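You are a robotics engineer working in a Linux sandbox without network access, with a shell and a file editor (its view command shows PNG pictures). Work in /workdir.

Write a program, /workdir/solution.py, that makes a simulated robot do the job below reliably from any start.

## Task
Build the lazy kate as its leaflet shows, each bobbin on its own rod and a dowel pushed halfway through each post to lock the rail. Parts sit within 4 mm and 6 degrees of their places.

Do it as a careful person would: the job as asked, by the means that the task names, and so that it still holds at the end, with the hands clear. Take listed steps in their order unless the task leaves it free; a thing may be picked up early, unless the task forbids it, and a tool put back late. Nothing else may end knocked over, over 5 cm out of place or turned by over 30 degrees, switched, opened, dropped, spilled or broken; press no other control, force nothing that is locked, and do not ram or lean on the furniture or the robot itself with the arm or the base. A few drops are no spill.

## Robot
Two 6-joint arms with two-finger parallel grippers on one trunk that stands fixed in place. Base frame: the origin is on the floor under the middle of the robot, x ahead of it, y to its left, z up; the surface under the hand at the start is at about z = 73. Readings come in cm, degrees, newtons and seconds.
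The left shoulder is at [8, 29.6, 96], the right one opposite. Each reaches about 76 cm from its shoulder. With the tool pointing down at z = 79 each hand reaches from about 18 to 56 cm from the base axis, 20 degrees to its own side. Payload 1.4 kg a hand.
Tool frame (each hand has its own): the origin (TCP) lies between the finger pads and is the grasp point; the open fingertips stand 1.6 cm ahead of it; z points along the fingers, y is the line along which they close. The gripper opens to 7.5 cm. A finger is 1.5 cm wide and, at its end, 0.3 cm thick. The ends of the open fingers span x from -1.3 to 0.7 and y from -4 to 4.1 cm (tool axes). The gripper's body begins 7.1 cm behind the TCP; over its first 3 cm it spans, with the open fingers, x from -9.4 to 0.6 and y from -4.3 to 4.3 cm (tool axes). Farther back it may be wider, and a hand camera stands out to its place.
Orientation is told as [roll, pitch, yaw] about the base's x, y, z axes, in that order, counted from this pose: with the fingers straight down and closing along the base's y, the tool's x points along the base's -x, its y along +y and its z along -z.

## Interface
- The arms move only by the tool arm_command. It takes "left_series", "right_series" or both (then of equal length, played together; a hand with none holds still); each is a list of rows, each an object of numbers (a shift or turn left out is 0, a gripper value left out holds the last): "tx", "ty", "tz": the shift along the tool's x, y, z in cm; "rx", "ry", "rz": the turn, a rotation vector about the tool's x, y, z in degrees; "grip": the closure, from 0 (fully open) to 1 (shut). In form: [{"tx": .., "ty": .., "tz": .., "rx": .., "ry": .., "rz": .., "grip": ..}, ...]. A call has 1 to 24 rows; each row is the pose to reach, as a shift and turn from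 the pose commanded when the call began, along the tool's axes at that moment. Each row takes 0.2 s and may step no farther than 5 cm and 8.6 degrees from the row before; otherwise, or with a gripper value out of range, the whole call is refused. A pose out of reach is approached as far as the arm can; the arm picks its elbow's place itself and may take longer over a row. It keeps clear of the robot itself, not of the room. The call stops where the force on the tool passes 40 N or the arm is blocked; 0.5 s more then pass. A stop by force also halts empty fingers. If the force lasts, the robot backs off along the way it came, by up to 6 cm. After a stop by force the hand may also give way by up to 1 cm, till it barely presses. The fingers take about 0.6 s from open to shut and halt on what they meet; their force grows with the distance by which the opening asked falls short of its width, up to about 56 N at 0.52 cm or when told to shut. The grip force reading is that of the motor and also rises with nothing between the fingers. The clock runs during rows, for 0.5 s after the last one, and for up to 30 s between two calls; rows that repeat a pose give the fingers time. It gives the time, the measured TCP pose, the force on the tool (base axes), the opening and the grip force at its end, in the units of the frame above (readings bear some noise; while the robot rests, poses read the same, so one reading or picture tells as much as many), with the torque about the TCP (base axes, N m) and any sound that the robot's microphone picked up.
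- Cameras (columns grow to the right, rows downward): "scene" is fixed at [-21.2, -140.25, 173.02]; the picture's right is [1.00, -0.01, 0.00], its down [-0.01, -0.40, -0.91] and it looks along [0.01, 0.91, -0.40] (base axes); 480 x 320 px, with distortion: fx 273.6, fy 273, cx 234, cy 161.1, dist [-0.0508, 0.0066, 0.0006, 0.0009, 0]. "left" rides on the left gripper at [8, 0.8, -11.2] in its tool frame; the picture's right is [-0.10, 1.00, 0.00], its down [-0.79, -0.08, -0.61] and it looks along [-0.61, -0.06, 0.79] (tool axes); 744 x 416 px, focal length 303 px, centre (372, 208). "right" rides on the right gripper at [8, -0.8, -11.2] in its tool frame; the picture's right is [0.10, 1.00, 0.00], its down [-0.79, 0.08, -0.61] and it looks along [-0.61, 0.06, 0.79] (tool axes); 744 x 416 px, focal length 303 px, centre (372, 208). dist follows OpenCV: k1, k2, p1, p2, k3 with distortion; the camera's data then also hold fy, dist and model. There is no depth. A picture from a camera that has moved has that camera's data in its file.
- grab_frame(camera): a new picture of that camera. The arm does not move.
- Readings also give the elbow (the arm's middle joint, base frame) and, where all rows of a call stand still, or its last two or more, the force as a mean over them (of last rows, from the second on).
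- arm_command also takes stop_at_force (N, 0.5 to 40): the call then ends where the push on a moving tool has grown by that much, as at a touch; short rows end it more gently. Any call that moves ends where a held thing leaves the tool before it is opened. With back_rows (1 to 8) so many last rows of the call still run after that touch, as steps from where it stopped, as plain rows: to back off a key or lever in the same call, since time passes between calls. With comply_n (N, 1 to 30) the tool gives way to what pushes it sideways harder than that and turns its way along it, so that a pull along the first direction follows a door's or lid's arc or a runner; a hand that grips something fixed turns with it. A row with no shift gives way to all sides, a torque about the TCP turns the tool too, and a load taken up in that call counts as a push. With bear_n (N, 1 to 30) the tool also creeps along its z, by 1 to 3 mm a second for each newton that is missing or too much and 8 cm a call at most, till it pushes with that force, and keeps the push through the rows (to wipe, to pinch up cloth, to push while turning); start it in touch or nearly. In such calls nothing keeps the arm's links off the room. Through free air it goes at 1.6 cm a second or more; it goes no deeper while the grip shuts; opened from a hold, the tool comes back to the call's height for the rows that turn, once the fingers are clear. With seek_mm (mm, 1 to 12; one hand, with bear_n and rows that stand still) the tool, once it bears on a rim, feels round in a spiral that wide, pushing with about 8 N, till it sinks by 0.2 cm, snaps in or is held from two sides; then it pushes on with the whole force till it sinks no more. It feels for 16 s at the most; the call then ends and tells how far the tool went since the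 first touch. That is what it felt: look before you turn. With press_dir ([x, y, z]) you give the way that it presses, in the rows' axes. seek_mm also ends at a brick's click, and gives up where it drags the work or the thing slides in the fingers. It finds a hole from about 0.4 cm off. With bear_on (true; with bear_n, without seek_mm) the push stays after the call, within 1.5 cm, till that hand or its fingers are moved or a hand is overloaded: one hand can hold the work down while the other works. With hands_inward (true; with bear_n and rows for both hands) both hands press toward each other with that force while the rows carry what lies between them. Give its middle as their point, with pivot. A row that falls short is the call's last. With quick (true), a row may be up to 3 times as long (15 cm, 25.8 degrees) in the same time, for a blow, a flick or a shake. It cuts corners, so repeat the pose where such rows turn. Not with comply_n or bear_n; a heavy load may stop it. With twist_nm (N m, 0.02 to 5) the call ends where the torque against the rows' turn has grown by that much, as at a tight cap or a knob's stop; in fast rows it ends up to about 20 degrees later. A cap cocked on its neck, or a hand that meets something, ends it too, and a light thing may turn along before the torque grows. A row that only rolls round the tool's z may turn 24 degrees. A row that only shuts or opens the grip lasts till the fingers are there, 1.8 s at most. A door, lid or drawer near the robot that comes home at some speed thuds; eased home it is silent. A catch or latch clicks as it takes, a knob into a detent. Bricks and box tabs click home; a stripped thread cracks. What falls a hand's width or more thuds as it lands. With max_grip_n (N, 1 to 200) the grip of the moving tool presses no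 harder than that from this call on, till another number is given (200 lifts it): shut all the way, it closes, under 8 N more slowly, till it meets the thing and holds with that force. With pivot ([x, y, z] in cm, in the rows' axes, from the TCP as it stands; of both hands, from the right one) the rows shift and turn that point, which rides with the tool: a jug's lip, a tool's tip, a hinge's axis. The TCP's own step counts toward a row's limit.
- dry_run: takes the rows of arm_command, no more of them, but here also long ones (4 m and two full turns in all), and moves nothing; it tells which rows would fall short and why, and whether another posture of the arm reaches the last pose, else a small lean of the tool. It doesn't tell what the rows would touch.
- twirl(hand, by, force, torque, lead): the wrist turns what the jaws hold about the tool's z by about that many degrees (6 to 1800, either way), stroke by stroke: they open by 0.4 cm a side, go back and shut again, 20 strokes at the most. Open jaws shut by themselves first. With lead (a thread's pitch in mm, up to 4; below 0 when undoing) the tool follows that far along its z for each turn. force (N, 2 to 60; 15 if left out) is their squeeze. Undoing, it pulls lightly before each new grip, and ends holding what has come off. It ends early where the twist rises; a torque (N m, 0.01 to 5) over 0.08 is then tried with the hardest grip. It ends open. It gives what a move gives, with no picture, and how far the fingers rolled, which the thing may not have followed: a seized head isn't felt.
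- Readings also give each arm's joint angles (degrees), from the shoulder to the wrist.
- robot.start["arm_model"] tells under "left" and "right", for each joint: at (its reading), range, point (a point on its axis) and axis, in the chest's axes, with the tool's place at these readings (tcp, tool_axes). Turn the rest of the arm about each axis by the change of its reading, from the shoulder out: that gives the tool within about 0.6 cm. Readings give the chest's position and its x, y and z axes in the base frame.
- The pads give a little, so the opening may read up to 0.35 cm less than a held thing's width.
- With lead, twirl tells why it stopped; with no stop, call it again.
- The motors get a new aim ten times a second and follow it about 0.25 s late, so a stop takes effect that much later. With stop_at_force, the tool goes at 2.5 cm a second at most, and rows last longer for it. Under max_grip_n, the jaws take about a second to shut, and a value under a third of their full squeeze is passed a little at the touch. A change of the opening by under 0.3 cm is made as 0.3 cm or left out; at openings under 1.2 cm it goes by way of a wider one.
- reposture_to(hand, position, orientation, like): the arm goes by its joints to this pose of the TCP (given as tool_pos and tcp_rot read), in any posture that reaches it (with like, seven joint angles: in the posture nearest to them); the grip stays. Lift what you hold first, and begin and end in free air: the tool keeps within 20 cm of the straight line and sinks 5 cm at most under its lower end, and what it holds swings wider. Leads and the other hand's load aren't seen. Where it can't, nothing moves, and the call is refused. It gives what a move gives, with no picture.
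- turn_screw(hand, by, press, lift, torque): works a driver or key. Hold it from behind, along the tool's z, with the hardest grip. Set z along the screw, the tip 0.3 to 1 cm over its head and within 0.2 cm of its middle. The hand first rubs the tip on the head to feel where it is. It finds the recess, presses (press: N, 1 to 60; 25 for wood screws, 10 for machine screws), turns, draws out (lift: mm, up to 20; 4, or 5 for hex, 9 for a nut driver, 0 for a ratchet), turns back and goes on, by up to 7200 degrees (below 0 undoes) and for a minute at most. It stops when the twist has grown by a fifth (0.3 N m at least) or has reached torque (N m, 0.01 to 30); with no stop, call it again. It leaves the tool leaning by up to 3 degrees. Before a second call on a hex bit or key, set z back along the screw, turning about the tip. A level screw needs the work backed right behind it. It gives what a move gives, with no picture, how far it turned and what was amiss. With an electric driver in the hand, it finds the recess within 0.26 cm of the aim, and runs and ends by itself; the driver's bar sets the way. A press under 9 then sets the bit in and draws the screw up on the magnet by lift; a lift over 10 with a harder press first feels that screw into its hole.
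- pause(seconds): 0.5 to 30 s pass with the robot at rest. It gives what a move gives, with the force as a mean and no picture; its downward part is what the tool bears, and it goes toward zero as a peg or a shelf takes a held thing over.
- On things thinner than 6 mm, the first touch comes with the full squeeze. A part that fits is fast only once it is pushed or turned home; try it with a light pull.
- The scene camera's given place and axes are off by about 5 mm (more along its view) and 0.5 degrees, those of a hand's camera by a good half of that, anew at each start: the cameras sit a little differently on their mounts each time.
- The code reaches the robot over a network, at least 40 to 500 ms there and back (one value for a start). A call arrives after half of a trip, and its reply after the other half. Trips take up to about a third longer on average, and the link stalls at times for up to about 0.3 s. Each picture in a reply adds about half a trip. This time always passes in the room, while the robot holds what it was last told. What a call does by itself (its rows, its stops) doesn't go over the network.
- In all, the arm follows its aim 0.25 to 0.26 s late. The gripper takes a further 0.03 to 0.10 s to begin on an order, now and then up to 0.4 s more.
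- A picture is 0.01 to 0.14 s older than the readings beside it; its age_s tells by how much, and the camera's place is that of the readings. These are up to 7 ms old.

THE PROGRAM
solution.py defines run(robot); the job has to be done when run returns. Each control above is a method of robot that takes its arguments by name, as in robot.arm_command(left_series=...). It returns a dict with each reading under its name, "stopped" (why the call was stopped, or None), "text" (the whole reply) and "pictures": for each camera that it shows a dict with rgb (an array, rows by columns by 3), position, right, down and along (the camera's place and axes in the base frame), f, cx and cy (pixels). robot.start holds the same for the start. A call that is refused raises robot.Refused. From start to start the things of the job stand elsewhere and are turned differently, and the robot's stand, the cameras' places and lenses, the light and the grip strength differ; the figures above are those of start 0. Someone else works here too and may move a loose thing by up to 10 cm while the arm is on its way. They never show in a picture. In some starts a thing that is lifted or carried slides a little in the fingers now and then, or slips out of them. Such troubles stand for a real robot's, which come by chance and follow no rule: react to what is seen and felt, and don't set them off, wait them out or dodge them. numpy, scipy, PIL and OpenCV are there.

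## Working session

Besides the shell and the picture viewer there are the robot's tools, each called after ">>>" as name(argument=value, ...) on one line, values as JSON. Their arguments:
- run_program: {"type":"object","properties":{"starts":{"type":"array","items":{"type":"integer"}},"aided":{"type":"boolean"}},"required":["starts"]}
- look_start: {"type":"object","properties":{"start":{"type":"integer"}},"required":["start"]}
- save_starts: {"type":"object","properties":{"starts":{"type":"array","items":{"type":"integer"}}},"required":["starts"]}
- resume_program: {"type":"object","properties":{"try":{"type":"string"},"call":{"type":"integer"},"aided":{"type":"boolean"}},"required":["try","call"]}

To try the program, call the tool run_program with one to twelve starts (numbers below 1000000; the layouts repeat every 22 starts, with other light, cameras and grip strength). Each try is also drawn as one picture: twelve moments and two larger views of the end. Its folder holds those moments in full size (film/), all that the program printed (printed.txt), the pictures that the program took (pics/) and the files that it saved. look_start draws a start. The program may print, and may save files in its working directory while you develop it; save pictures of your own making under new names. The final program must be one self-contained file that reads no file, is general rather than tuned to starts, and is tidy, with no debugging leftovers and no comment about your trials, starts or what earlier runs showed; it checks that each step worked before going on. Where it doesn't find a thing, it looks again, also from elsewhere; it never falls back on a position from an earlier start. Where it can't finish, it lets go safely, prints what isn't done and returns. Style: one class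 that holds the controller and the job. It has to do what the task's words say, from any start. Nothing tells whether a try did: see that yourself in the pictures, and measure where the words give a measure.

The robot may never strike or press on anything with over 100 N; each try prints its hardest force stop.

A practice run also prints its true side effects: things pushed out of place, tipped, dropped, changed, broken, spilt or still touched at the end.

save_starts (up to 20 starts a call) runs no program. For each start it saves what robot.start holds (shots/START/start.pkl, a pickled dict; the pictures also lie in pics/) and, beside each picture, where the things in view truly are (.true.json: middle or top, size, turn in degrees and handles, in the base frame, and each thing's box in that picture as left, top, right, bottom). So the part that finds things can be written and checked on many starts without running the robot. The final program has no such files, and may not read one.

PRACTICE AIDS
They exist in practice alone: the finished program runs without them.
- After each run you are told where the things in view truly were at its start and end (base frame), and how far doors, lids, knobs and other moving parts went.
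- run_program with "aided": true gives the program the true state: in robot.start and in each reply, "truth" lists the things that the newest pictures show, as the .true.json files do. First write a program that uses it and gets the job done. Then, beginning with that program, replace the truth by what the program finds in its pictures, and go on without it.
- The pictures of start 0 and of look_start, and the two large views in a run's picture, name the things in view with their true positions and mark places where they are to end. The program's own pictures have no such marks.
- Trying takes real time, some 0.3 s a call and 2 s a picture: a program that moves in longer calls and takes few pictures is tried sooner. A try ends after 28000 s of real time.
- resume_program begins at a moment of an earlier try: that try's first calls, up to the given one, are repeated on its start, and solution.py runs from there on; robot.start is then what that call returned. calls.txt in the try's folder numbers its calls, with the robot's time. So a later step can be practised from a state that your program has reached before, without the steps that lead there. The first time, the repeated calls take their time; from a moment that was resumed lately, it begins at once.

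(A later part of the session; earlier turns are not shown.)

```bash
cd /workdir; cat src/c_vision.py
```

```text
# ---------------------------------------------------------------- pictures

def tone(rgb):
    """Log brightness and two log colour ratios: their differences do not depend on light or colour cast."""
    red, green, blue = np.moveaxis(np.log(np.asarray(rgb, np.float32) + 12), -1, 0)
    return np.stack([(red + green + blue) / 6, red - green, (red + green) / 2 - blue], -1)


TONES = {name: tone(rgb) for name, rgb in COLOURS.items()}


def make_view(picture):
    """A camera's picture with its lens and its pose (x right, y down, z along)."""
    rgb = np.asarray(picture['rgb'], np.float32)
    axes = Rotation.from_matrix(np.array([picture['right'], picture['down'], picture['along']]).T).as_matrix()
    return SimpleNamespace(rgb=rgb, tone=tone(cv2.GaussianBlur(rgb, (0, 0), 0.7)), focal=picture['f'],
                           centre=np.array([picture['cx'], picture['cy']]) - 0.5,
                           frame=pose(picture['position'], axes), hidden=np.zeros(rgb.shape[:2], bool))


def project(view, points):
    """Pixels and depths of points."""
    local = (points - view.frame[:3, 3]) @ view.frame[:3, :3]
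    return local[..., :2] / np.maximum(local[..., 2:], 0.1) * view.focal + view.centre, local[..., 2]


def rays_of(view, pixels):
    flat = (np.asarray(pixels, float) - view.centre) / view.focal
    return unit(np.concatenate([flat, np.ones_like(flat[..., :1])], -1)) @ view.frame[:3, :3].T


def in_sight(view, pixels, margin=3):
    """Which pixels lie in the picture and not behind the fingers."""
    height, width = view.hidden.shape
    inside = np.all((pixels > margin) & (pixels < (width - 1 - margin, height - 1 - margin)), -1)
    spots = np.where(inside[..., None], pixels + 0.5, 0).astype(int)
    return inside & ~view.hidden[spots[..., 1], spots[..., 0]]


def cast(bodies, origin, rays):
    """For each ray: the distance to the first solid, that solid's tone, and its body's index."""
    reach = np.full(len(rays), 1e3)
    tones = np.tile(TONES['room'], (len(rays), 1))
    owner = np.full(len(rays), -1)
    for index, thing in enumerate(bodies):
        for solid in thing.solids:
            if solid.colour == 'hole':
                continue
            frame = thing.frame @ solid.frame
            offset = frame[:3, 3] - origin
            near = np.flatnonzero(offset @ offset - (rays @ offset) ** 2 < solid.half @ solid.half)
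            if not len(near):
                continue
            start, way = -offset @ frame[:3, :3], rays[near] @ frame[:3, :3] + 1e-9
            low, high = (-solid.half - start) / way, (solid.half - start) / way
            enter, leave = np.minimum(low, high), np.maximum(low, high)
            if solid.kind == 'cylinder':
                a, b = (way[:, :2] ** 2).sum(1), way[:, :2] @ start[:2]
                square = b * b - a * (start[:2] @ start[:2] - solid.half[0] ** 2)
                root = np.sign(square) * np.sqrt(np.abs(square))
                enter[:, :2], leave[:, :2] = ((-b - root) / a)[:, None], ((-b + root) / a)[:, None]
            enter, leave = enter.max(1), leave.min(1)
            hit = (enter < leave) & (enter > 0) & (enter < reach[near])
            reach[near[hit]], tones[near[hit]], owner[near[hit]] = enter[hit], TONES[solid.colour], index
    return reach, tones, owner


def solid_outline(solid, eye, spacing):
    """Points on a solid's edges as seen from eye, with tangents, outward ways and kinds, in its own frame.

    Kinds: 0 a silhouette, 1 a crease between two faces in view, 2 a hole's mouth.
    """
    half, bevel, found = solid.half, solid.bevel, []

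    def add(points, tangents, outward, kind):
        found.append(np.column_stack([points, np.broadcast_to(tangents, points.shape),
                                      np.broadcast_to(outward, points.shape), np.broadcast_to(kind, len(points))]))

    def along(axis, least=2):
        length = max(half[axis] - bevel - 0.6 * spacing, 0.4 * half[axis])
        return np.linspace(-length, length, int(np.clip(2 * length / spacing, least, 70)))[:, None] * np.eye(3)[axis]

    def ring(least):
        count = 2 * int(np.clip(np.pi * half[0] / spacing, least, 30))
        angles = (np.arange(count) + 0.5) * 2 * np.pi / count
        return np.column_stack([np.cos(angles), np.sin(angles), np.zeros(count)])

    if solid.kind == 'bore' and eye[2] > 0.2 * np.linalg.norm(eye):
        radial = ring(8)
        add(radial * half[0], cross(Z, radial), radial, 2)
    elif solid.kind == 'slot' and eye[2] > 0.2 * np.linalg.norm(eye):
        for axis in (0, 1):
            for side in (np.eye(3)[1 - axis], -np.eye(3)[1 - axis]):
                add(along(axis, 4) + side * half, np.eye(3)[axis], side, 2)
    elif solid.kind == 'block':
        for axis in range(3):
            for first in (np.eye(3)[axis - 1], -np.eye(3)[axis - 1]):
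                for second in (np.eye(3)[axis - 2], -np.eye(3)[axis - 2]):
                    corner = (first + second) * (half - bevel)
                    facing = int((eye - corner) @ first > bevel) + int((eye - corner) @ second > bevel)
                    if facing == 1 or (facing == 2 and not bevel):
                        side = unit(cross(np.eye(3)[axis], eye - corner))
                        side *= np.sign(side @ (first + second) + 1e-9)
                        add(along(axis) + corner + bevel * side, np.eye(3)[axis], side, facing - 1)
    elif solid.kind == 'cylinder':
        distance = np.linalg.norm(eye[:2])
        if distance > 1.05 * half[0]:
            toward, sine = np.r_[eye[:2], 0] / distance, half[0] / distance
            for sign in (-1, 1):
                side = sine * toward + sign * np.sqrt(1 - sine ** 2) * cross(Z, toward)
                add(along(2) + half[0] * side, Z, side, 0)
        radial = ring(6)
        for end in (Z, -Z):
            points = radial * (half[0] - bevel) + end * (half[2] - bevel)
            facing = (((eye - points) * radial).sum(1) > bevel).astype(int) + ((eye - points) @ end > bevel)
            side = unit(cross(cross(Z, radial), eye - points))
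            side *= np.sign((side * (radial + end)).sum(1, keepdims=True) + 1e-9)
            keep = (facing == 1) | ((facing == 2) & (bevel == 0))
            add((points + 0.8 * bevel * side)[keep], cross(Z, radial)[keep], side[keep], facing[keep] - 1)
    return np.vstack(found) if found else np.zeros((0, 10))


def outline(view, bodies, scene, spacing=4.0):
    """The edges of some bodies that a view should show within a scene, with the contrast expected across each."""
    eye, rows = view.frame[:3, 3], [np.zeros((0, 15))]
    for thing in bodies:
        index = next(k for k, other in enumerate(scene) if other is thing)
        for number, solid in enumerate(thing.solids):
            frame = thing.frame @ solid.frame
            local = (frame[:3, 3] - eye) @ view.frame[:3, :3]
            if not solid.edges or np.any(np.abs(local[:2]) > local[2] * np.array([1.3, 0.75]) + 1.7 * solid.half.max()):
                continue
            edge = solid_outline(solid, carry(inverse(frame), eye), spacing * np.linalg.norm(local) / view.focal)
            rows.append(np.column_stack([carry(frame, edge[:, :3]), edge[:, 3:6] @ frame[:3, :3].T,
                                         edge[:, 6:9] @ frame[:3, :3].T, edge[:, 9],
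                                         np.tile([*TONES[solid.colour], index, number], (len(edge), 1))]))
    rows = np.vstack(rows)
    pixels, depth = project(view, rows[:, :3])
    keep = (depth > 2) & in_sight(view, pixels)
    rows, pixels = rows[keep], pixels[keep]
    points, kind = rows[:, :3], rows[:, 9].astype(int)
    tangent = unit(project(view, points + 0.01 * rows[:, 3:6])[0] - pixels)
    normal = tangent[:, ::-1] * (1, -1)
    normal *= np.sign(((project(view, points + 0.01 * rows[:, 6:9])[0] - pixels) * normal).sum(1, keepdims=True))
    count, distance = len(points), np.linalg.norm(points - eye, axis=1)
    reach, tones, _ = cast(scene, eye, rays_of(view, np.vstack([pixels, pixels + 2 * normal, pixels - 2 * normal])))
    reach = reach.reshape(3, count)
    contrast = rows[:, 10:13] - tones[count:2 * count]
    contrast[kind == 2] = (-0.5, 0, 0)
    strength = np.linalg.norm(contrast, axis=1)
    keep = (reach[0] > distance - 0.45) & (reach.min(0) > distance - 1.0)
    keep &= (kind == 1) | (strength > 0.12)
    contrast[kind == 1] = (1, 0, 0)
    return SimpleNamespace(points=points[keep], normal=normal[keep], kind=kind[keep], contrast=unit(contrast[keep]),
                           strength=np.where(kind == 1, 0.25, strength)[keep], owner=rows[keep, 13].astype(int),
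                           solid=rows[keep, 14].astype(int))


def sample(image, pixels):
    """The image at fractional pixels, given as rows by columns by 2."""
    return cv2.remap(image, pixels.astype(np.float32), None, cv2.INTER_LINEAR, borderMode=cv2.BORDER_REPLICATE)


def edge_scores(edges, steps):
    """How well steps in tone (edges by places by 3) match the contrast expected at each edge, from 0 to 1."""
    match = np.einsum('nsc,nc->ns', steps, edges.contrast)
    match = np.where(edges.kind[:, None] == 1, np.abs(match), np.maximum(match, 0))
    return match / (match + 0.25 * edges.strength[:, None] + 0.04)


def find_edges(view, edges, width):
    """Searches across each expected edge. Gives the pixel found and how sure it is."""
    pixels = project(view, edges.points)[0]
    offsets = np.arange(-width - 3, width + 3.1, 0.5)
    line = pixels[:, None] + offsets[:, None] * edges.normal[:, None]
    aside = edges.normal[:, None, ::-1] * (0.7, -0.7)
    tones = sample(view.tone, line)
    colours = (sample(view.rgb, line + aside) + sample(view.rgb, line - aside) + sample(view.rgb, line)) / 3
    scores = edge_scores(edges, tones[:, 4:-8] - tones[:, 8:-4])
    peak = np.pad((scores[:, 1:-1] >= scores[:, :-2]) & (scores[:, 1:-1] > scores[:, 2:]), ((0, 0), (1, 1)))
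    best = np.argmax(scores * peak * np.exp(-0.5 * (offsets[6:-6] / (1.3 * width)) ** 2), 1)
    rows = np.arange(len(best))
    window = colours[rows[:, None], best[:, None] + np.arange(1, 12)]
    step = window[:, :2].mean(1) - window[:, -2:].mean(1)
    slope = np.einsum('nsc,nc->ns', window[:, :-2] - window[:, 2:], step)
    slope = np.maximum(slope - 0.3 * slope.max(1, keepdims=True), 0) + 1e-6
    offset = offsets[best + 6] + slope @ np.linspace(-2, 2, 9) / slope.sum(1)
    found = pixels + offset[:, None] * edges.normal
    return found, (scores * peak)[rows, best] * in_sight(view, found)


def edge_slopes(view, edges, points, centre):
    """How far each edge moves across itself, in pixels, for each part of a twist of its body about a point."""
    local = (points - view.frame[:3, 3]) @ view.frame[:3, :3]
    inward = -(edges.normal * local[:, :2]).sum(1) / local[:, 2]
    slope = (np.column_stack([edges.normal, inward]) * view.focal / local[:, 2:]) @ view.frame[:3, :3].T
    return np.hstack([slope, np.radians(cross(points - centre, slope))])


def best_shift(view, edges, width):
    """The shift in pixels, up to a width, at which the expected edges match the picture best."""
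    pixels = project(view, edges.points)[0]
    pick = np.linspace(0, len(pixels) - 1, min(len(pixels), 260)).astype(int)
    few = SimpleNamespace(**{name: values[pick] for name, values in vars(edges).items()})
    stride = 1.5 if width < 12 else 2.5
    steps = np.arange(-(width // stride), width // stride + 1) * stride
    shifts = np.stack(np.meshgrid(steps, steps), -1).reshape(-1, 2)
    spots, across = pixels[pick, None] + shifts, stride * few.normal[:, None]
    scores = edge_scores(few, sample(view.tone, spots - across) - sample(view.tone, spots + across))
    scores = np.where(in_sight(view, spots), scores, 0.3)
    total = np.average(scores, 0, np.where(few.kind == 1, 0.3, 1.0)) - 0.04 * ((shifts / width) ** 2).sum(1)
    return shifts[np.argmax(total)]


def fit_twist(sightings, centre, offset, spread, width):
    """The twist about a point that lays edges onto what views show, held to a prior.

    sightings: pairs of a view and edges. The prior puts the twist at -offset, with the covariance spread.
    Gives the twist, its covariance and, for each sighting, which edges were found where they should be.
    """
    found = [find_edges(view, edges, width) for view, edges in sightings]
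    prior = np.linalg.inv(spread)
    twist, agree, information = np.zeros(6), [], prior
    for scale in np.geomspace(max(0.7 * width, 1.0), max(0.2 * width, 0.7), 5):
        information, pull, agree = prior.copy(), -prior @ (twist + offset), []
        motion = twisted(np.eye(4), twist, centre)
        for (view, edges), (pixels, sure) in zip(sightings, found):
            points = carry(motion, edges.points)
            miss = ((pixels - project(view, points)[0]) * edges.normal).sum(1)
            weight = np.clip((sure - 0.2) / 0.35, 0, 1) * np.array([1.0, 0.3, 1.5])[edges.kind]
            weight = weight / (1 + (miss / scale) ** 2) ** 2 / scale ** 2
            slopes = edge_slopes(view, edges, points, centre)
            information += slopes.T @ (slopes * weight[:, None])
            pull += slopes.T @ (weight * miss)
            agree.append((np.abs(miss) < 1.2) & (sure > 0.3))
        twist = twist + np.linalg.solve(information, pull)
    return twist, np.linalg.inv(information), agree


def spread_of(shift, angle):
    """Covariance of a twist from its deviations."""
    return np.diag(np.r_[np.broadcast_to(shift, 3), np.broadcast_to(angle, 3)] ** 2.0)


def share_found(sightings, agree):
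    """The share of outline points that were found, creases left out, and their number."""
    flags = np.concatenate([ok[edges.kind != 1] for (_, edges), ok in zip(sightings, agree)] + [np.zeros(0, bool)])
    return (flags.mean() if len(flags) else 0.0), int(flags.sum())


def fit_camera(view, bodies, scene, spread, search):
    """Corrects a view's pose by the edges of bodies whose places are known. search is in pixels."""
    guess = view.frame
    result = SimpleNamespace(share=0.0, count=0, spread=spread)
    edges = outline(view, bodies, scene)
    if len(edges.points) < 20:
        return result
    right, down = best_shift(view, edges, search) / view.focal
    view.frame = view.frame @ pose(axes=turn(np.degrees([down, -right, 0]) * 0.85))
    for width in [w for w in (14, 9) if w < search] + [6, 4, 2.5, 2]:
        edges = outline(view, bodies, scene)
        if len(edges.points) < 20:
            break
        centre = view.frame[:3, 3]
        twist, result.spread, agree = fit_twist([(view, edges)], centre, -twist_between(guess, view.frame, centre),
                                                spread, width)
        view.frame = inverse(twisted(np.eye(4), twist, centre)) @ view.frame
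        result.share, result.count = share_found([(view, edges)], agree)
    return result


def fit_body(views, thing, scene, centre, spread, widths=(8, 5, 3, 2), guess=None):
    """Corrects a body's pose by its edges in some views. centre, in its own frame, is where spread holds."""
    guess = thing.frame if guess is None else guess
    result = SimpleNamespace(share=0.0, count=0, spread=spread)
    for width in widths:
        sightings = [(view, outline(view, [thing], scene, 3.0)) for view in views]
        sightings = [(view, edges) for view, edges in sightings if len(edges.points) > 3]
        if not sightings:
            break
        point = carry(thing.frame, centre)
        twist, result.spread, agree = fit_twist(sightings, point, twist_between(guess, thing.frame, carry(guess, centre)),
                                                spread, width)
        thing.frame = twisted(thing.frame, twist, point)
        result.share, result.count = share_found(sightings, agree)
    return result
```

```bash
cd /workdir; cat src/d_arm.py; cat dev.py
```

```text
# ---------------------------------------------------------------- the arms

TOOL_DOWN = np.diag([-1.0, 1.0, -1.0])
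FULL_GAP = 7.5
CAMERA_IN_TOOL = np.array([8.0, 0.0, -11.2])

# A finger's outline from its own camera, as (x, y beyond the pad, z) in the tool frame.
FINGER_BACK = np.array([(0.6, 0.31, 1.55), (0.6, 0.455, 0.8), (0.6, 0.6, -0.11), (0.6, 0.745, -0.9),
                        (0.6, 0.985, -1.65), (0.6, 1.265, -2.3), (0.6, 1.5, -2.95), (0.6, 1.745, -3.45)])
FINGER_PAD = np.array([(0.5, 0.05, 1.6), (-0.45, 0.05, 1.6), (-0.9, 0.055, 1.16), (-1.27, 0.06, 0.77),
                       (-1.6, 0.05, 0.33), (-1.96, 0.065, -0.04), (-2.33, 0.08, -0.4)])
FINGER_ROOT = np.array([(0.6, 2.7, -5.2), (0.6, 2.9, -7), (-9.4, 2.9, -7), (-9.4, 0, -6), (-5, 0, -3.4), (0.6, 0, -7)])
# Balls (x, y, z, radius) that cover one finger and the rest of the hand.
FINGER_BALLS = np.array([(x, radius, z, radius) for z, radius, xs in [
    (1.38, 0.22, (0.4, 0.0, -0.4)), (0.6, 0.27, (0.35, -0.4, -1.1)), (-0.5, 0.38, (0.25, -0.9, -2.0)),
    (-1.9, 0.58, (0.05, -1.5, -3.0)), (-3.5, 0.9, (-0.25, -2.3, -4.3)), (-5.6, 1.35, (-0.7, -3.2, -5.7, -8.1))]
    for x in xs])
HAND_BALLS = np.array([(x, y, -8.2, 1.6) for x in (-0.9, -3.3, -5.7, -8.0) for y in (-3.4, -1.1, 1.1, 3.4)]
                      + [(-4.4, 0, -11.5, 3.2), (-4.4, 0, -14.5, 3.2), (-4.4, 0, -17.5, 3.5), (-8.0, 0, -11, 1.8),
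                         (0.5, 0, -12.7, 1.0), (3, 0, -12.6, 1.1), (5.5, 0, -12.4, 1.3), (8.6, 0, -12.1, 2.6)])


def tool_axes(tilt, heading, roll=0.0):
    """Axes of a tool that leans forward from pointing down, towards a heading, rolled about its own z."""
    return turn((0, 0, heading)) @ turn((0, -tilt, 0)) @ TOOL_DOWN @ turn((0, 0, roll))


def spin(axis, angles):
    """Rotation matrices about one of the three axes."""
    cosine, sine = np.cos(np.radians(angles)), np.sin(np.radians(angles))
    result = np.zeros(np.shape(angles) + (3, 3))
    first, second = (axis + 1) % 3, (axis + 2) % 3
    result[..., axis, axis] = 1
    result[..., first, first] = result[..., second, second] = cosine
    result[..., second, first], result[..., first, second] = sine, -sine
    return result


def make_linkage(model, chest):
    """The arm's links in its reference posture: upper arm up, forearm ahead, tool down. Joints count from there."""
    joints, reference = [0, 1, 3, 4, 5, 6], np.array([0, 0, 90, 90, 90, 0])
    points = np.vstack([np.array(model['point'])[joints], model['tcp']]) + chest
    axes = unit(np.array(model['axis'], float)[joints])
    for k, change in enumerate(reference - np.array(model['at'])[joints]):
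        motion = twisted(np.eye(4), np.r_[0, 0, 0, axes[k] * change], points[k])
        points[k:], axes[k:] = carry(motion, points[k:]), axes[k:] @ motion[:3, :3].T
    points[4, :2] = points[5, :2]
    limits = (np.array(model['range'])[joints] - reference[:, None]) * np.sign(axes.sum(1))[:, None]
    return SimpleNamespace(foot=points[0], links=np.diff(points[[0, 1, 2, 3, 4, 6]], axis=0), limits=np.sort(limits))


def forward(linkage, joints):
    """Tool poses for joint angles (any number by 6), with a point on each joint's axis and the axes."""
    joints = np.asarray(joints, float)
    frames = [spin(2, joints[..., 0])]
    for k, axis in enumerate((1, 1, 1, 0, 2)):
        frames.append(frames[-1] @ spin(axis, joints[..., k + 1]))
    points = [np.broadcast_to(linkage.foot, joints.shape[:-1] + (3,))]
    for k, link in zip((0, 1, 2, 3, 5), linkage.links):
        points.append(points[-1] + frames[k] @ link)
    tool = np.zeros(joints.shape[:-1] + (4, 4))
    tool[..., :3, :3], tool[..., :3, 3], tool[..., 3, 3] = frames[5] @ TOOL_DOWN, points[5], 1
    axes = [frame[..., axis] for frame, axis in zip(frames, (2, 1, 1, 1, 0, 2))]
    return tool, np.stack(points[:5] + points[4:5], -2), np.stack(axes, -2)


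def backward(linkage, tools):
    """Joint angles, elbow up, for tool poses. Out of reach, the arm comes out stretched."""
    axes = tools[..., :3, :3] @ TOOL_DOWN
    wrist = tools[..., :3, 3] - axes @ linkage.links[4] - linkage.foot
    swing = np.degrees(np.arctan2(wrist[..., 1], wrist[..., 0]))
    local = spin(2, -swing) @ axes
    pitch = np.arctan2(local[..., 0, 2], local[..., 2, 2])
    side = -np.arcsin(np.clip(local[..., 1, 2], -1, 1))
    roll = np.arctan2(local[..., 1, 0], local[..., 1, 1])
    offset, upper, fore, drop = linkage.links[:4, 2] + 1j * linkage.links[:4, 0]
    span = wrist[..., 2] + 1j * np.hypot(wrist[..., 0], wrist[..., 1]) - offset - drop * np.exp(1j * pitch)
    bend = np.arccos(np.clip((abs(span) ** 2 - abs(upper) ** 2 - abs(fore) ** 2) / (2 * abs(upper * fore)), -1, 1))
    elbow = bend - np.angle(fore / upper)
    shoulder = np.angle(span / (upper + fore * np.exp(1j * elbow)))
    rest = np.degrees(np.stack([shoulder, elbow, pitch - shoulder - elbow, side, roll], -1))
    return np.concatenate([swing[..., None], rest], -1)


def joint_room(linkage, joints):
    """Degrees left before the nearest joint limit or a nearly stretched elbow."""
    stretched = -np.degrees(np.arctan2(linkage.links[2, 0], linkage.links[2, 2]))
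    room = np.minimum(joints - linkage.limits[:, 0], linkage.limits[:, 1] - joints)
    room[..., 2] = np.minimum(room[..., 2], joints[..., 2] - stretched - 16)
    room[..., 4] -= 10
    return room.min(-1)


def sag_torques(points, axes):
    """Roughly the torque that the arm's own weight puts on each joint, in N m."""
    centres = np.array([(points[1] + points[2]) / 2, (points[2] + points[3]) / 2, points[4], points[4] - 6 * axes[5]])
    weights = np.array([15, 10, 4.5, 9]) * (np.array([1, 2, 3, 5]) >= np.arange(6)[:, None])
    moments = (cross(centres - points[:, None], -Z) * weights[..., None]).sum(1) / 100
    return (moments * axes).sum(1)


def hand_balls(gap):
    finger = FINGER_BALLS + (0, gap / 2, 0, 0)
    return np.vstack([finger, finger * (1, -1, 1, 1), HAND_BALLS])


def shape_balls(solids):
    """Balls that roughly fill a shape."""
    balls = []
    for solid in solids:
        if solid.colour == 'hole':
            continue
        radius = min(solid.half.min(), 1.2)
        counts = np.ceil((solid.half - radius) / max(radius, 0.5) - 0.05).astype(int) + 1
        spans = [np.linspace(radius - half, half - radius, count) for half, count in zip(solid.half, counts)]
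        grid = np.stack(np.meshgrid(*spans), -1).reshape(-1, 3)
        if solid.kind == 'cylinder':
            rim = np.abs(grid[:, :2]).max(1) > solid.half[0] - radius - 1e-6
            grid = grid[rim]
            grid[:, :2] = unit(grid[:, :2]) * (solid.half[0] - radius)
        balls.append(np.column_stack([carry(solid.frame, grid), np.full(len(grid), radius)]))
    return np.vstack(balls)


def place_balls(frames, balls):
    """Balls carried by each of some poses."""
    centres = balls[:, :3] @ np.swapaxes(frames[..., :3, :3], -1, -2) + frames[..., None, :3, 3]
    return np.concatenate([centres, np.broadcast_to(balls[:, 3:], centres.shape[:-1] + (1,))], -1)


def link_balls(points):
    """Balls along the upper arm, the forearm and the wrist, from the joints' points."""
    steps = [(1, 0.5, 4.5), (1, 0.75, 4.5), (1, 1.0, 5.5), (2, 0.2, 5.0), (2, 0.4, 4.0), (2, 0.6, 4.0), (2, 0.8, 4.0),
             (2, 1.0, 4.8), (3, 0.6, 5.0), (3, 1.0, 5.8)]
    centres = np.stack([points[..., k, :] * (1 - share) + points[..., k + 1, :] * share for k, share, _ in steps], -2)
    radii = np.broadcast_to(np.array(steps)[:, 2:], centres.shape[:-1] + (1,))
    return np.concatenate([centres, radii], -1)


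def clearance(balls, bodies, horizon=6.0):
    """For each set of balls, its least distance from some bodies, up to a horizon."""
    flat = balls.reshape(-1, 4)
    least = np.full(len(flat), horizon)
    low, high = (flat[:, :3] - flat[:, 3:] - horizon).T.copy(), (flat[:, :3] + flat[:, 3:] + horizon).T.copy()
    for thing in bodies:
        for solid in thing.solids:
            if solid.colour == 'hole':
                continue
            frame = thing.frame @ solid.frame
            extent = np.abs(frame[:3, :3]) @ solid.half
            near = np.flatnonzero(low[2] < frame[2, 3] + extent[2])
            for axis in (1, 0):
                near = near[(low[axis, near] < frame[axis, 3] + extent[axis])
                            & (high[axis, near] > frame[axis, 3] - extent[axis])]
            if not len(near):
                continue
            local = np.abs((flat[near, :3] - frame[:3, 3]) @ frame[:3, :3])
            if solid.kind == 'cylinder':
                local[:, 0] = local[:, 1] = np.hypot(local[:, 0], local[:, 1])
            beyond = (local - solid.half)[:, int(solid.kind == 'cylinder'):]
            distance = np.linalg.norm(np.maximum(beyond, 0), axis=1) + np.minimum(beyond.max(1), 0)
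            least[near] = np.minimum(least[near], distance - flat[near, 3])
    return least.reshape(balls.shape[:-1]).min(-1)


def ball_clearance(balls, others):
    """For each set of balls, its least distance from one other set."""
    squares = (balls[..., :3] ** 2).sum(-1)[..., None] + (others[:, :3] ** 2).sum(-1) - 2 * balls[..., :3] @ others[:, :3].T
    return (np.sqrt(np.maximum(squares, 0)) - balls[..., 3:] - others[:, 3]).min((-1, -2))


def hide_balls(view, balls):
    """Marks what some balls cover in a view as hidden."""
    mask = view.hidden.astype(np.uint8)
    for (pixel, depth), radius in zip(zip(*project(view, balls[:, :3])), balls[:, 3]):
        if depth > radius and np.abs(pixel).max() < 2000:
            cv2.circle(mask, tuple(pixel.astype(int)), int((radius + 0.3) * view.focal / depth), 1, -1)
    view.hidden = mask > 0


def hide_fingers(view, tool, gap):
    """Marks what a hand's own fingers cover in its view as hidden."""
    mask = np.zeros(view.hidden.shape, np.uint8)
    pieces = [np.array([(x, y, z) for x in (-9.4, 0.7) for y in (-6.5, 6.5) for z in (-6.1, -9)])]
    for sign in (-1, 1):
        for corners in (np.vstack([FINGER_BACK[:4], FINGER_PAD]), np.vstack([FINGER_BACK[3:], FINGER_PAD[-1:], FINGER_ROOT])):
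            pieces.append((corners + (0, gap / 2, 0)) * (1, sign, 1))
    for corners in pieces:
        cv2.fillConvexPoly(mask, cv2.convexHull(project(view, carry(tool, corners))[0].round().astype(np.int32)), 1)
    view.hidden = cv2.dilate(mask, np.ones((7, 7), np.uint8)) > 0


def finger_edges(view, gap):
    """The fingers' edges, for a view whose pose is given in the tool frame."""
    points, normals = [], []
    for sign in (-1, 1):
        for line, outward in ((FINGER_BACK, 1), (FINGER_PAD, -1)):
            line = (line + (0, gap / 2, 0)) * (1, sign, 1)
            for start, end in zip(line[:-1], line[1:]):
                across = unit(np.subtract(*project(view, np.array([end, start]))[0]))[::-1] * (1, -1)
                points += [start + (end - start) * share for share in (0.15, 0.38, 0.62, 0.85)]
                normals += [across * np.sign(across[0] * sign * outward)] * 4
        tip = np.array([(0.6, sign * (gap / 2 + y), 1.6) for y in (0.12, 0.15, 0.18, 0.21, 0.24)])
        points, normals = points + list(tip), normals + [np.array([0.0, -1.0])] * len(tip)
    count = len(points)
    return SimpleNamespace(points=np.array(points), normal=np.array(normals), kind=np.zeros(count, int),
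                           contrast=np.tile([-1.0, 0, 0], (count, 1)), strength=np.full(count, 0.4))


def fit_mount(views, gaps, nominal):
    """Where a camera truly sits in its tool's frame, from the fingers in its pictures. None if they don't show."""
    views = [SimpleNamespace(**{**vars(view), 'frame': nominal, 'hidden': np.zeros_like(view.hidden)}) for view in views]
    best = (0.45, None)
    for depth in (-0.7, 0.0, 0.7):
        mount = nominal @ pose((0, 0, depth))
        views[0].frame = mount
        shift = best_shift(views[0], finger_edges(views[0], gaps[0]), 30)
        mount = mount @ pose(np.r_[-shift * (14.5 - depth) / views[0].focal, 0])
        for width in (8, 5, 3, 2, 2):
            for view in views:
                view.frame = mount
            sightings = [(view, finger_edges(view, gap)) for view, gap in zip(views, gaps)]
            twist, _, agree = fit_twist(sightings, mount[:3, 3], -twist_between(nominal, mount, mount[:3, 3]),
                                        spread_of(0.5, 0.15), width)
            mount = inverse(twisted(np.eye(4), twist, mount[:3, 3])) @ mount
        best = max(best, (share_found(sightings, agree)[0], mount), key=lambda pair: pair[0])
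    return best[1]


import json,glob,pickle,time,os,sys
for _f in sorted(glob.glob('/workdir/src/[a-e]_*.py')): exec(compile(open(_f).read(),_f,'exec'))
np.set_printoptions(precision=2,suppress=True,linewidth=170)
def load(f):
    j=json.load(open(f[:-4]+'.json')); j['rgb']=cv2.imread(f)[:,:,::-1]; v=make_view(j); v.name=f; v.read=v.frame.copy(); return v
def dark_mask(v):
    m=((v.rgb.max(2)<95)&(v.rgb.max(2)-v.rgb.min(2)<22)).astype(np.uint8); m[:140]=0
    m=cv2.morphologyEx(m,cv2.MORPH_OPEN,np.ones((3,3))); n,l,st,_=cv2.connectedComponentsWithStats(m)
    m=np.isin(l,[k for k in range(1,n) if st[k,4]>1500]).astype(np.uint8); m[340:,130:600]=1
    v.hidden=cv2.dilate(m,np.ones((9,9)))>0
def truth_scene(s,things=None):
    T=things or json.load(open(f'/workdir/shots/{s%22}/pics/000_scene.true.json'))['things']
    g=[t for t in T if 'dowel' in t['name']]; K=pose((g[0]['centre'][0]+12.5,max(t['centre'][1] for t in g)+24,73.9))
    S=[body('table',[block('table',(9,0,-2.4),(70,130,3),edges=False)],K),body('board',BOARD,K),body('base',BASE,K)]
    S+=[body('post',POST,K@pose((x,y,.2))) for x,y in POST_STANDS]+[body('rod',ROD,K@pose((x,y,0))) for x,y in ROD_STANDS]+[body('washer',WASHER,K@pose((x,y,.8))) for x,y in WASHER_STANDS]
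    S+=[body('dowel',DOWEL,K@pose((x-3.2,y,1.53),turn((0,90,0)))) for x,y in DOWEL_STANDS]+[body('guide',GUIDE,K@pose((*GUIDE_STAND,.2)))]
    for t in T:
        c=np.array(t['centre']); n=t['name']
        if n=='top rail': S.append(body('rail',RAIL,pose(c,turn((0,0,t['yaw']+90)))@pose((0,0,-.6))))
        if 'plying' in n and not t['tilt']: S.append(body(n.split()[0],bobbin_shape(n.split()[0]),pose(c-5*Z)))
        if 'tension peg' in n and not t['tilt']: S.append(body('peg',PEG,pose(c-2.35*Z)))
    S.append(body('leaflet',[block('paper',(28.1,0,13.25),(0.3,42,32.6),axes=turn((0,35.6,0)),edges=False)],K))
    return S
def draw(v,bodies,scene,box=None,scale=2,width=2):
    im=cv2.resize(v.rgb[:,:,::-1].astype(np.uint8),None,fx=scale,fy=scale,interpolation=cv2.INTER_CUBIC)
    e=outline(v,bodies,scene)
    if len(e.points):
        px=project(v,e.points)[0]; f,s=find_edges(v,e,width); ok=(np.abs(((f-px)*e.normal).sum(1))<1.2)&(s>.3)
        for p,o,k in zip(px,ok,e.kind): cv2.circle(im,tuple(((p+.5)*scale*16-8).astype(int)),14 if scale>1.5 else 8,((0,255,0) if k!=1 else (255,255,0)) if o else (255,0,255),-1,cv2.LINE_AA,4)
    if box: im=im[int(max(box[1],0)*scale):int(box[3]*scale),int(max(box[0],0)*scale):int(box[2]*scale)]
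    im=im.copy(); cv2.putText(im,os.path.basename(getattr(v,'name',''))[:-4],(4,14),0,.5,(0,255,255),1)
    return im
def sheet(ims,out,cols=2):
    h=max(i.shape[0] for i in ims); w=max(i.shape[1] for i in ims); ims=[np.pad(i,((0,h-i.shape[0]),(0,w-i.shape[1]),(0,0))) for i in ims]
    while len(ims)%cols: ims.append(ims[0]*0)
    cv2.imwrite(out,np.vstack([np.hstack(ims[k:k+cols]) for k in range(0,len(ims),cols)]))
```

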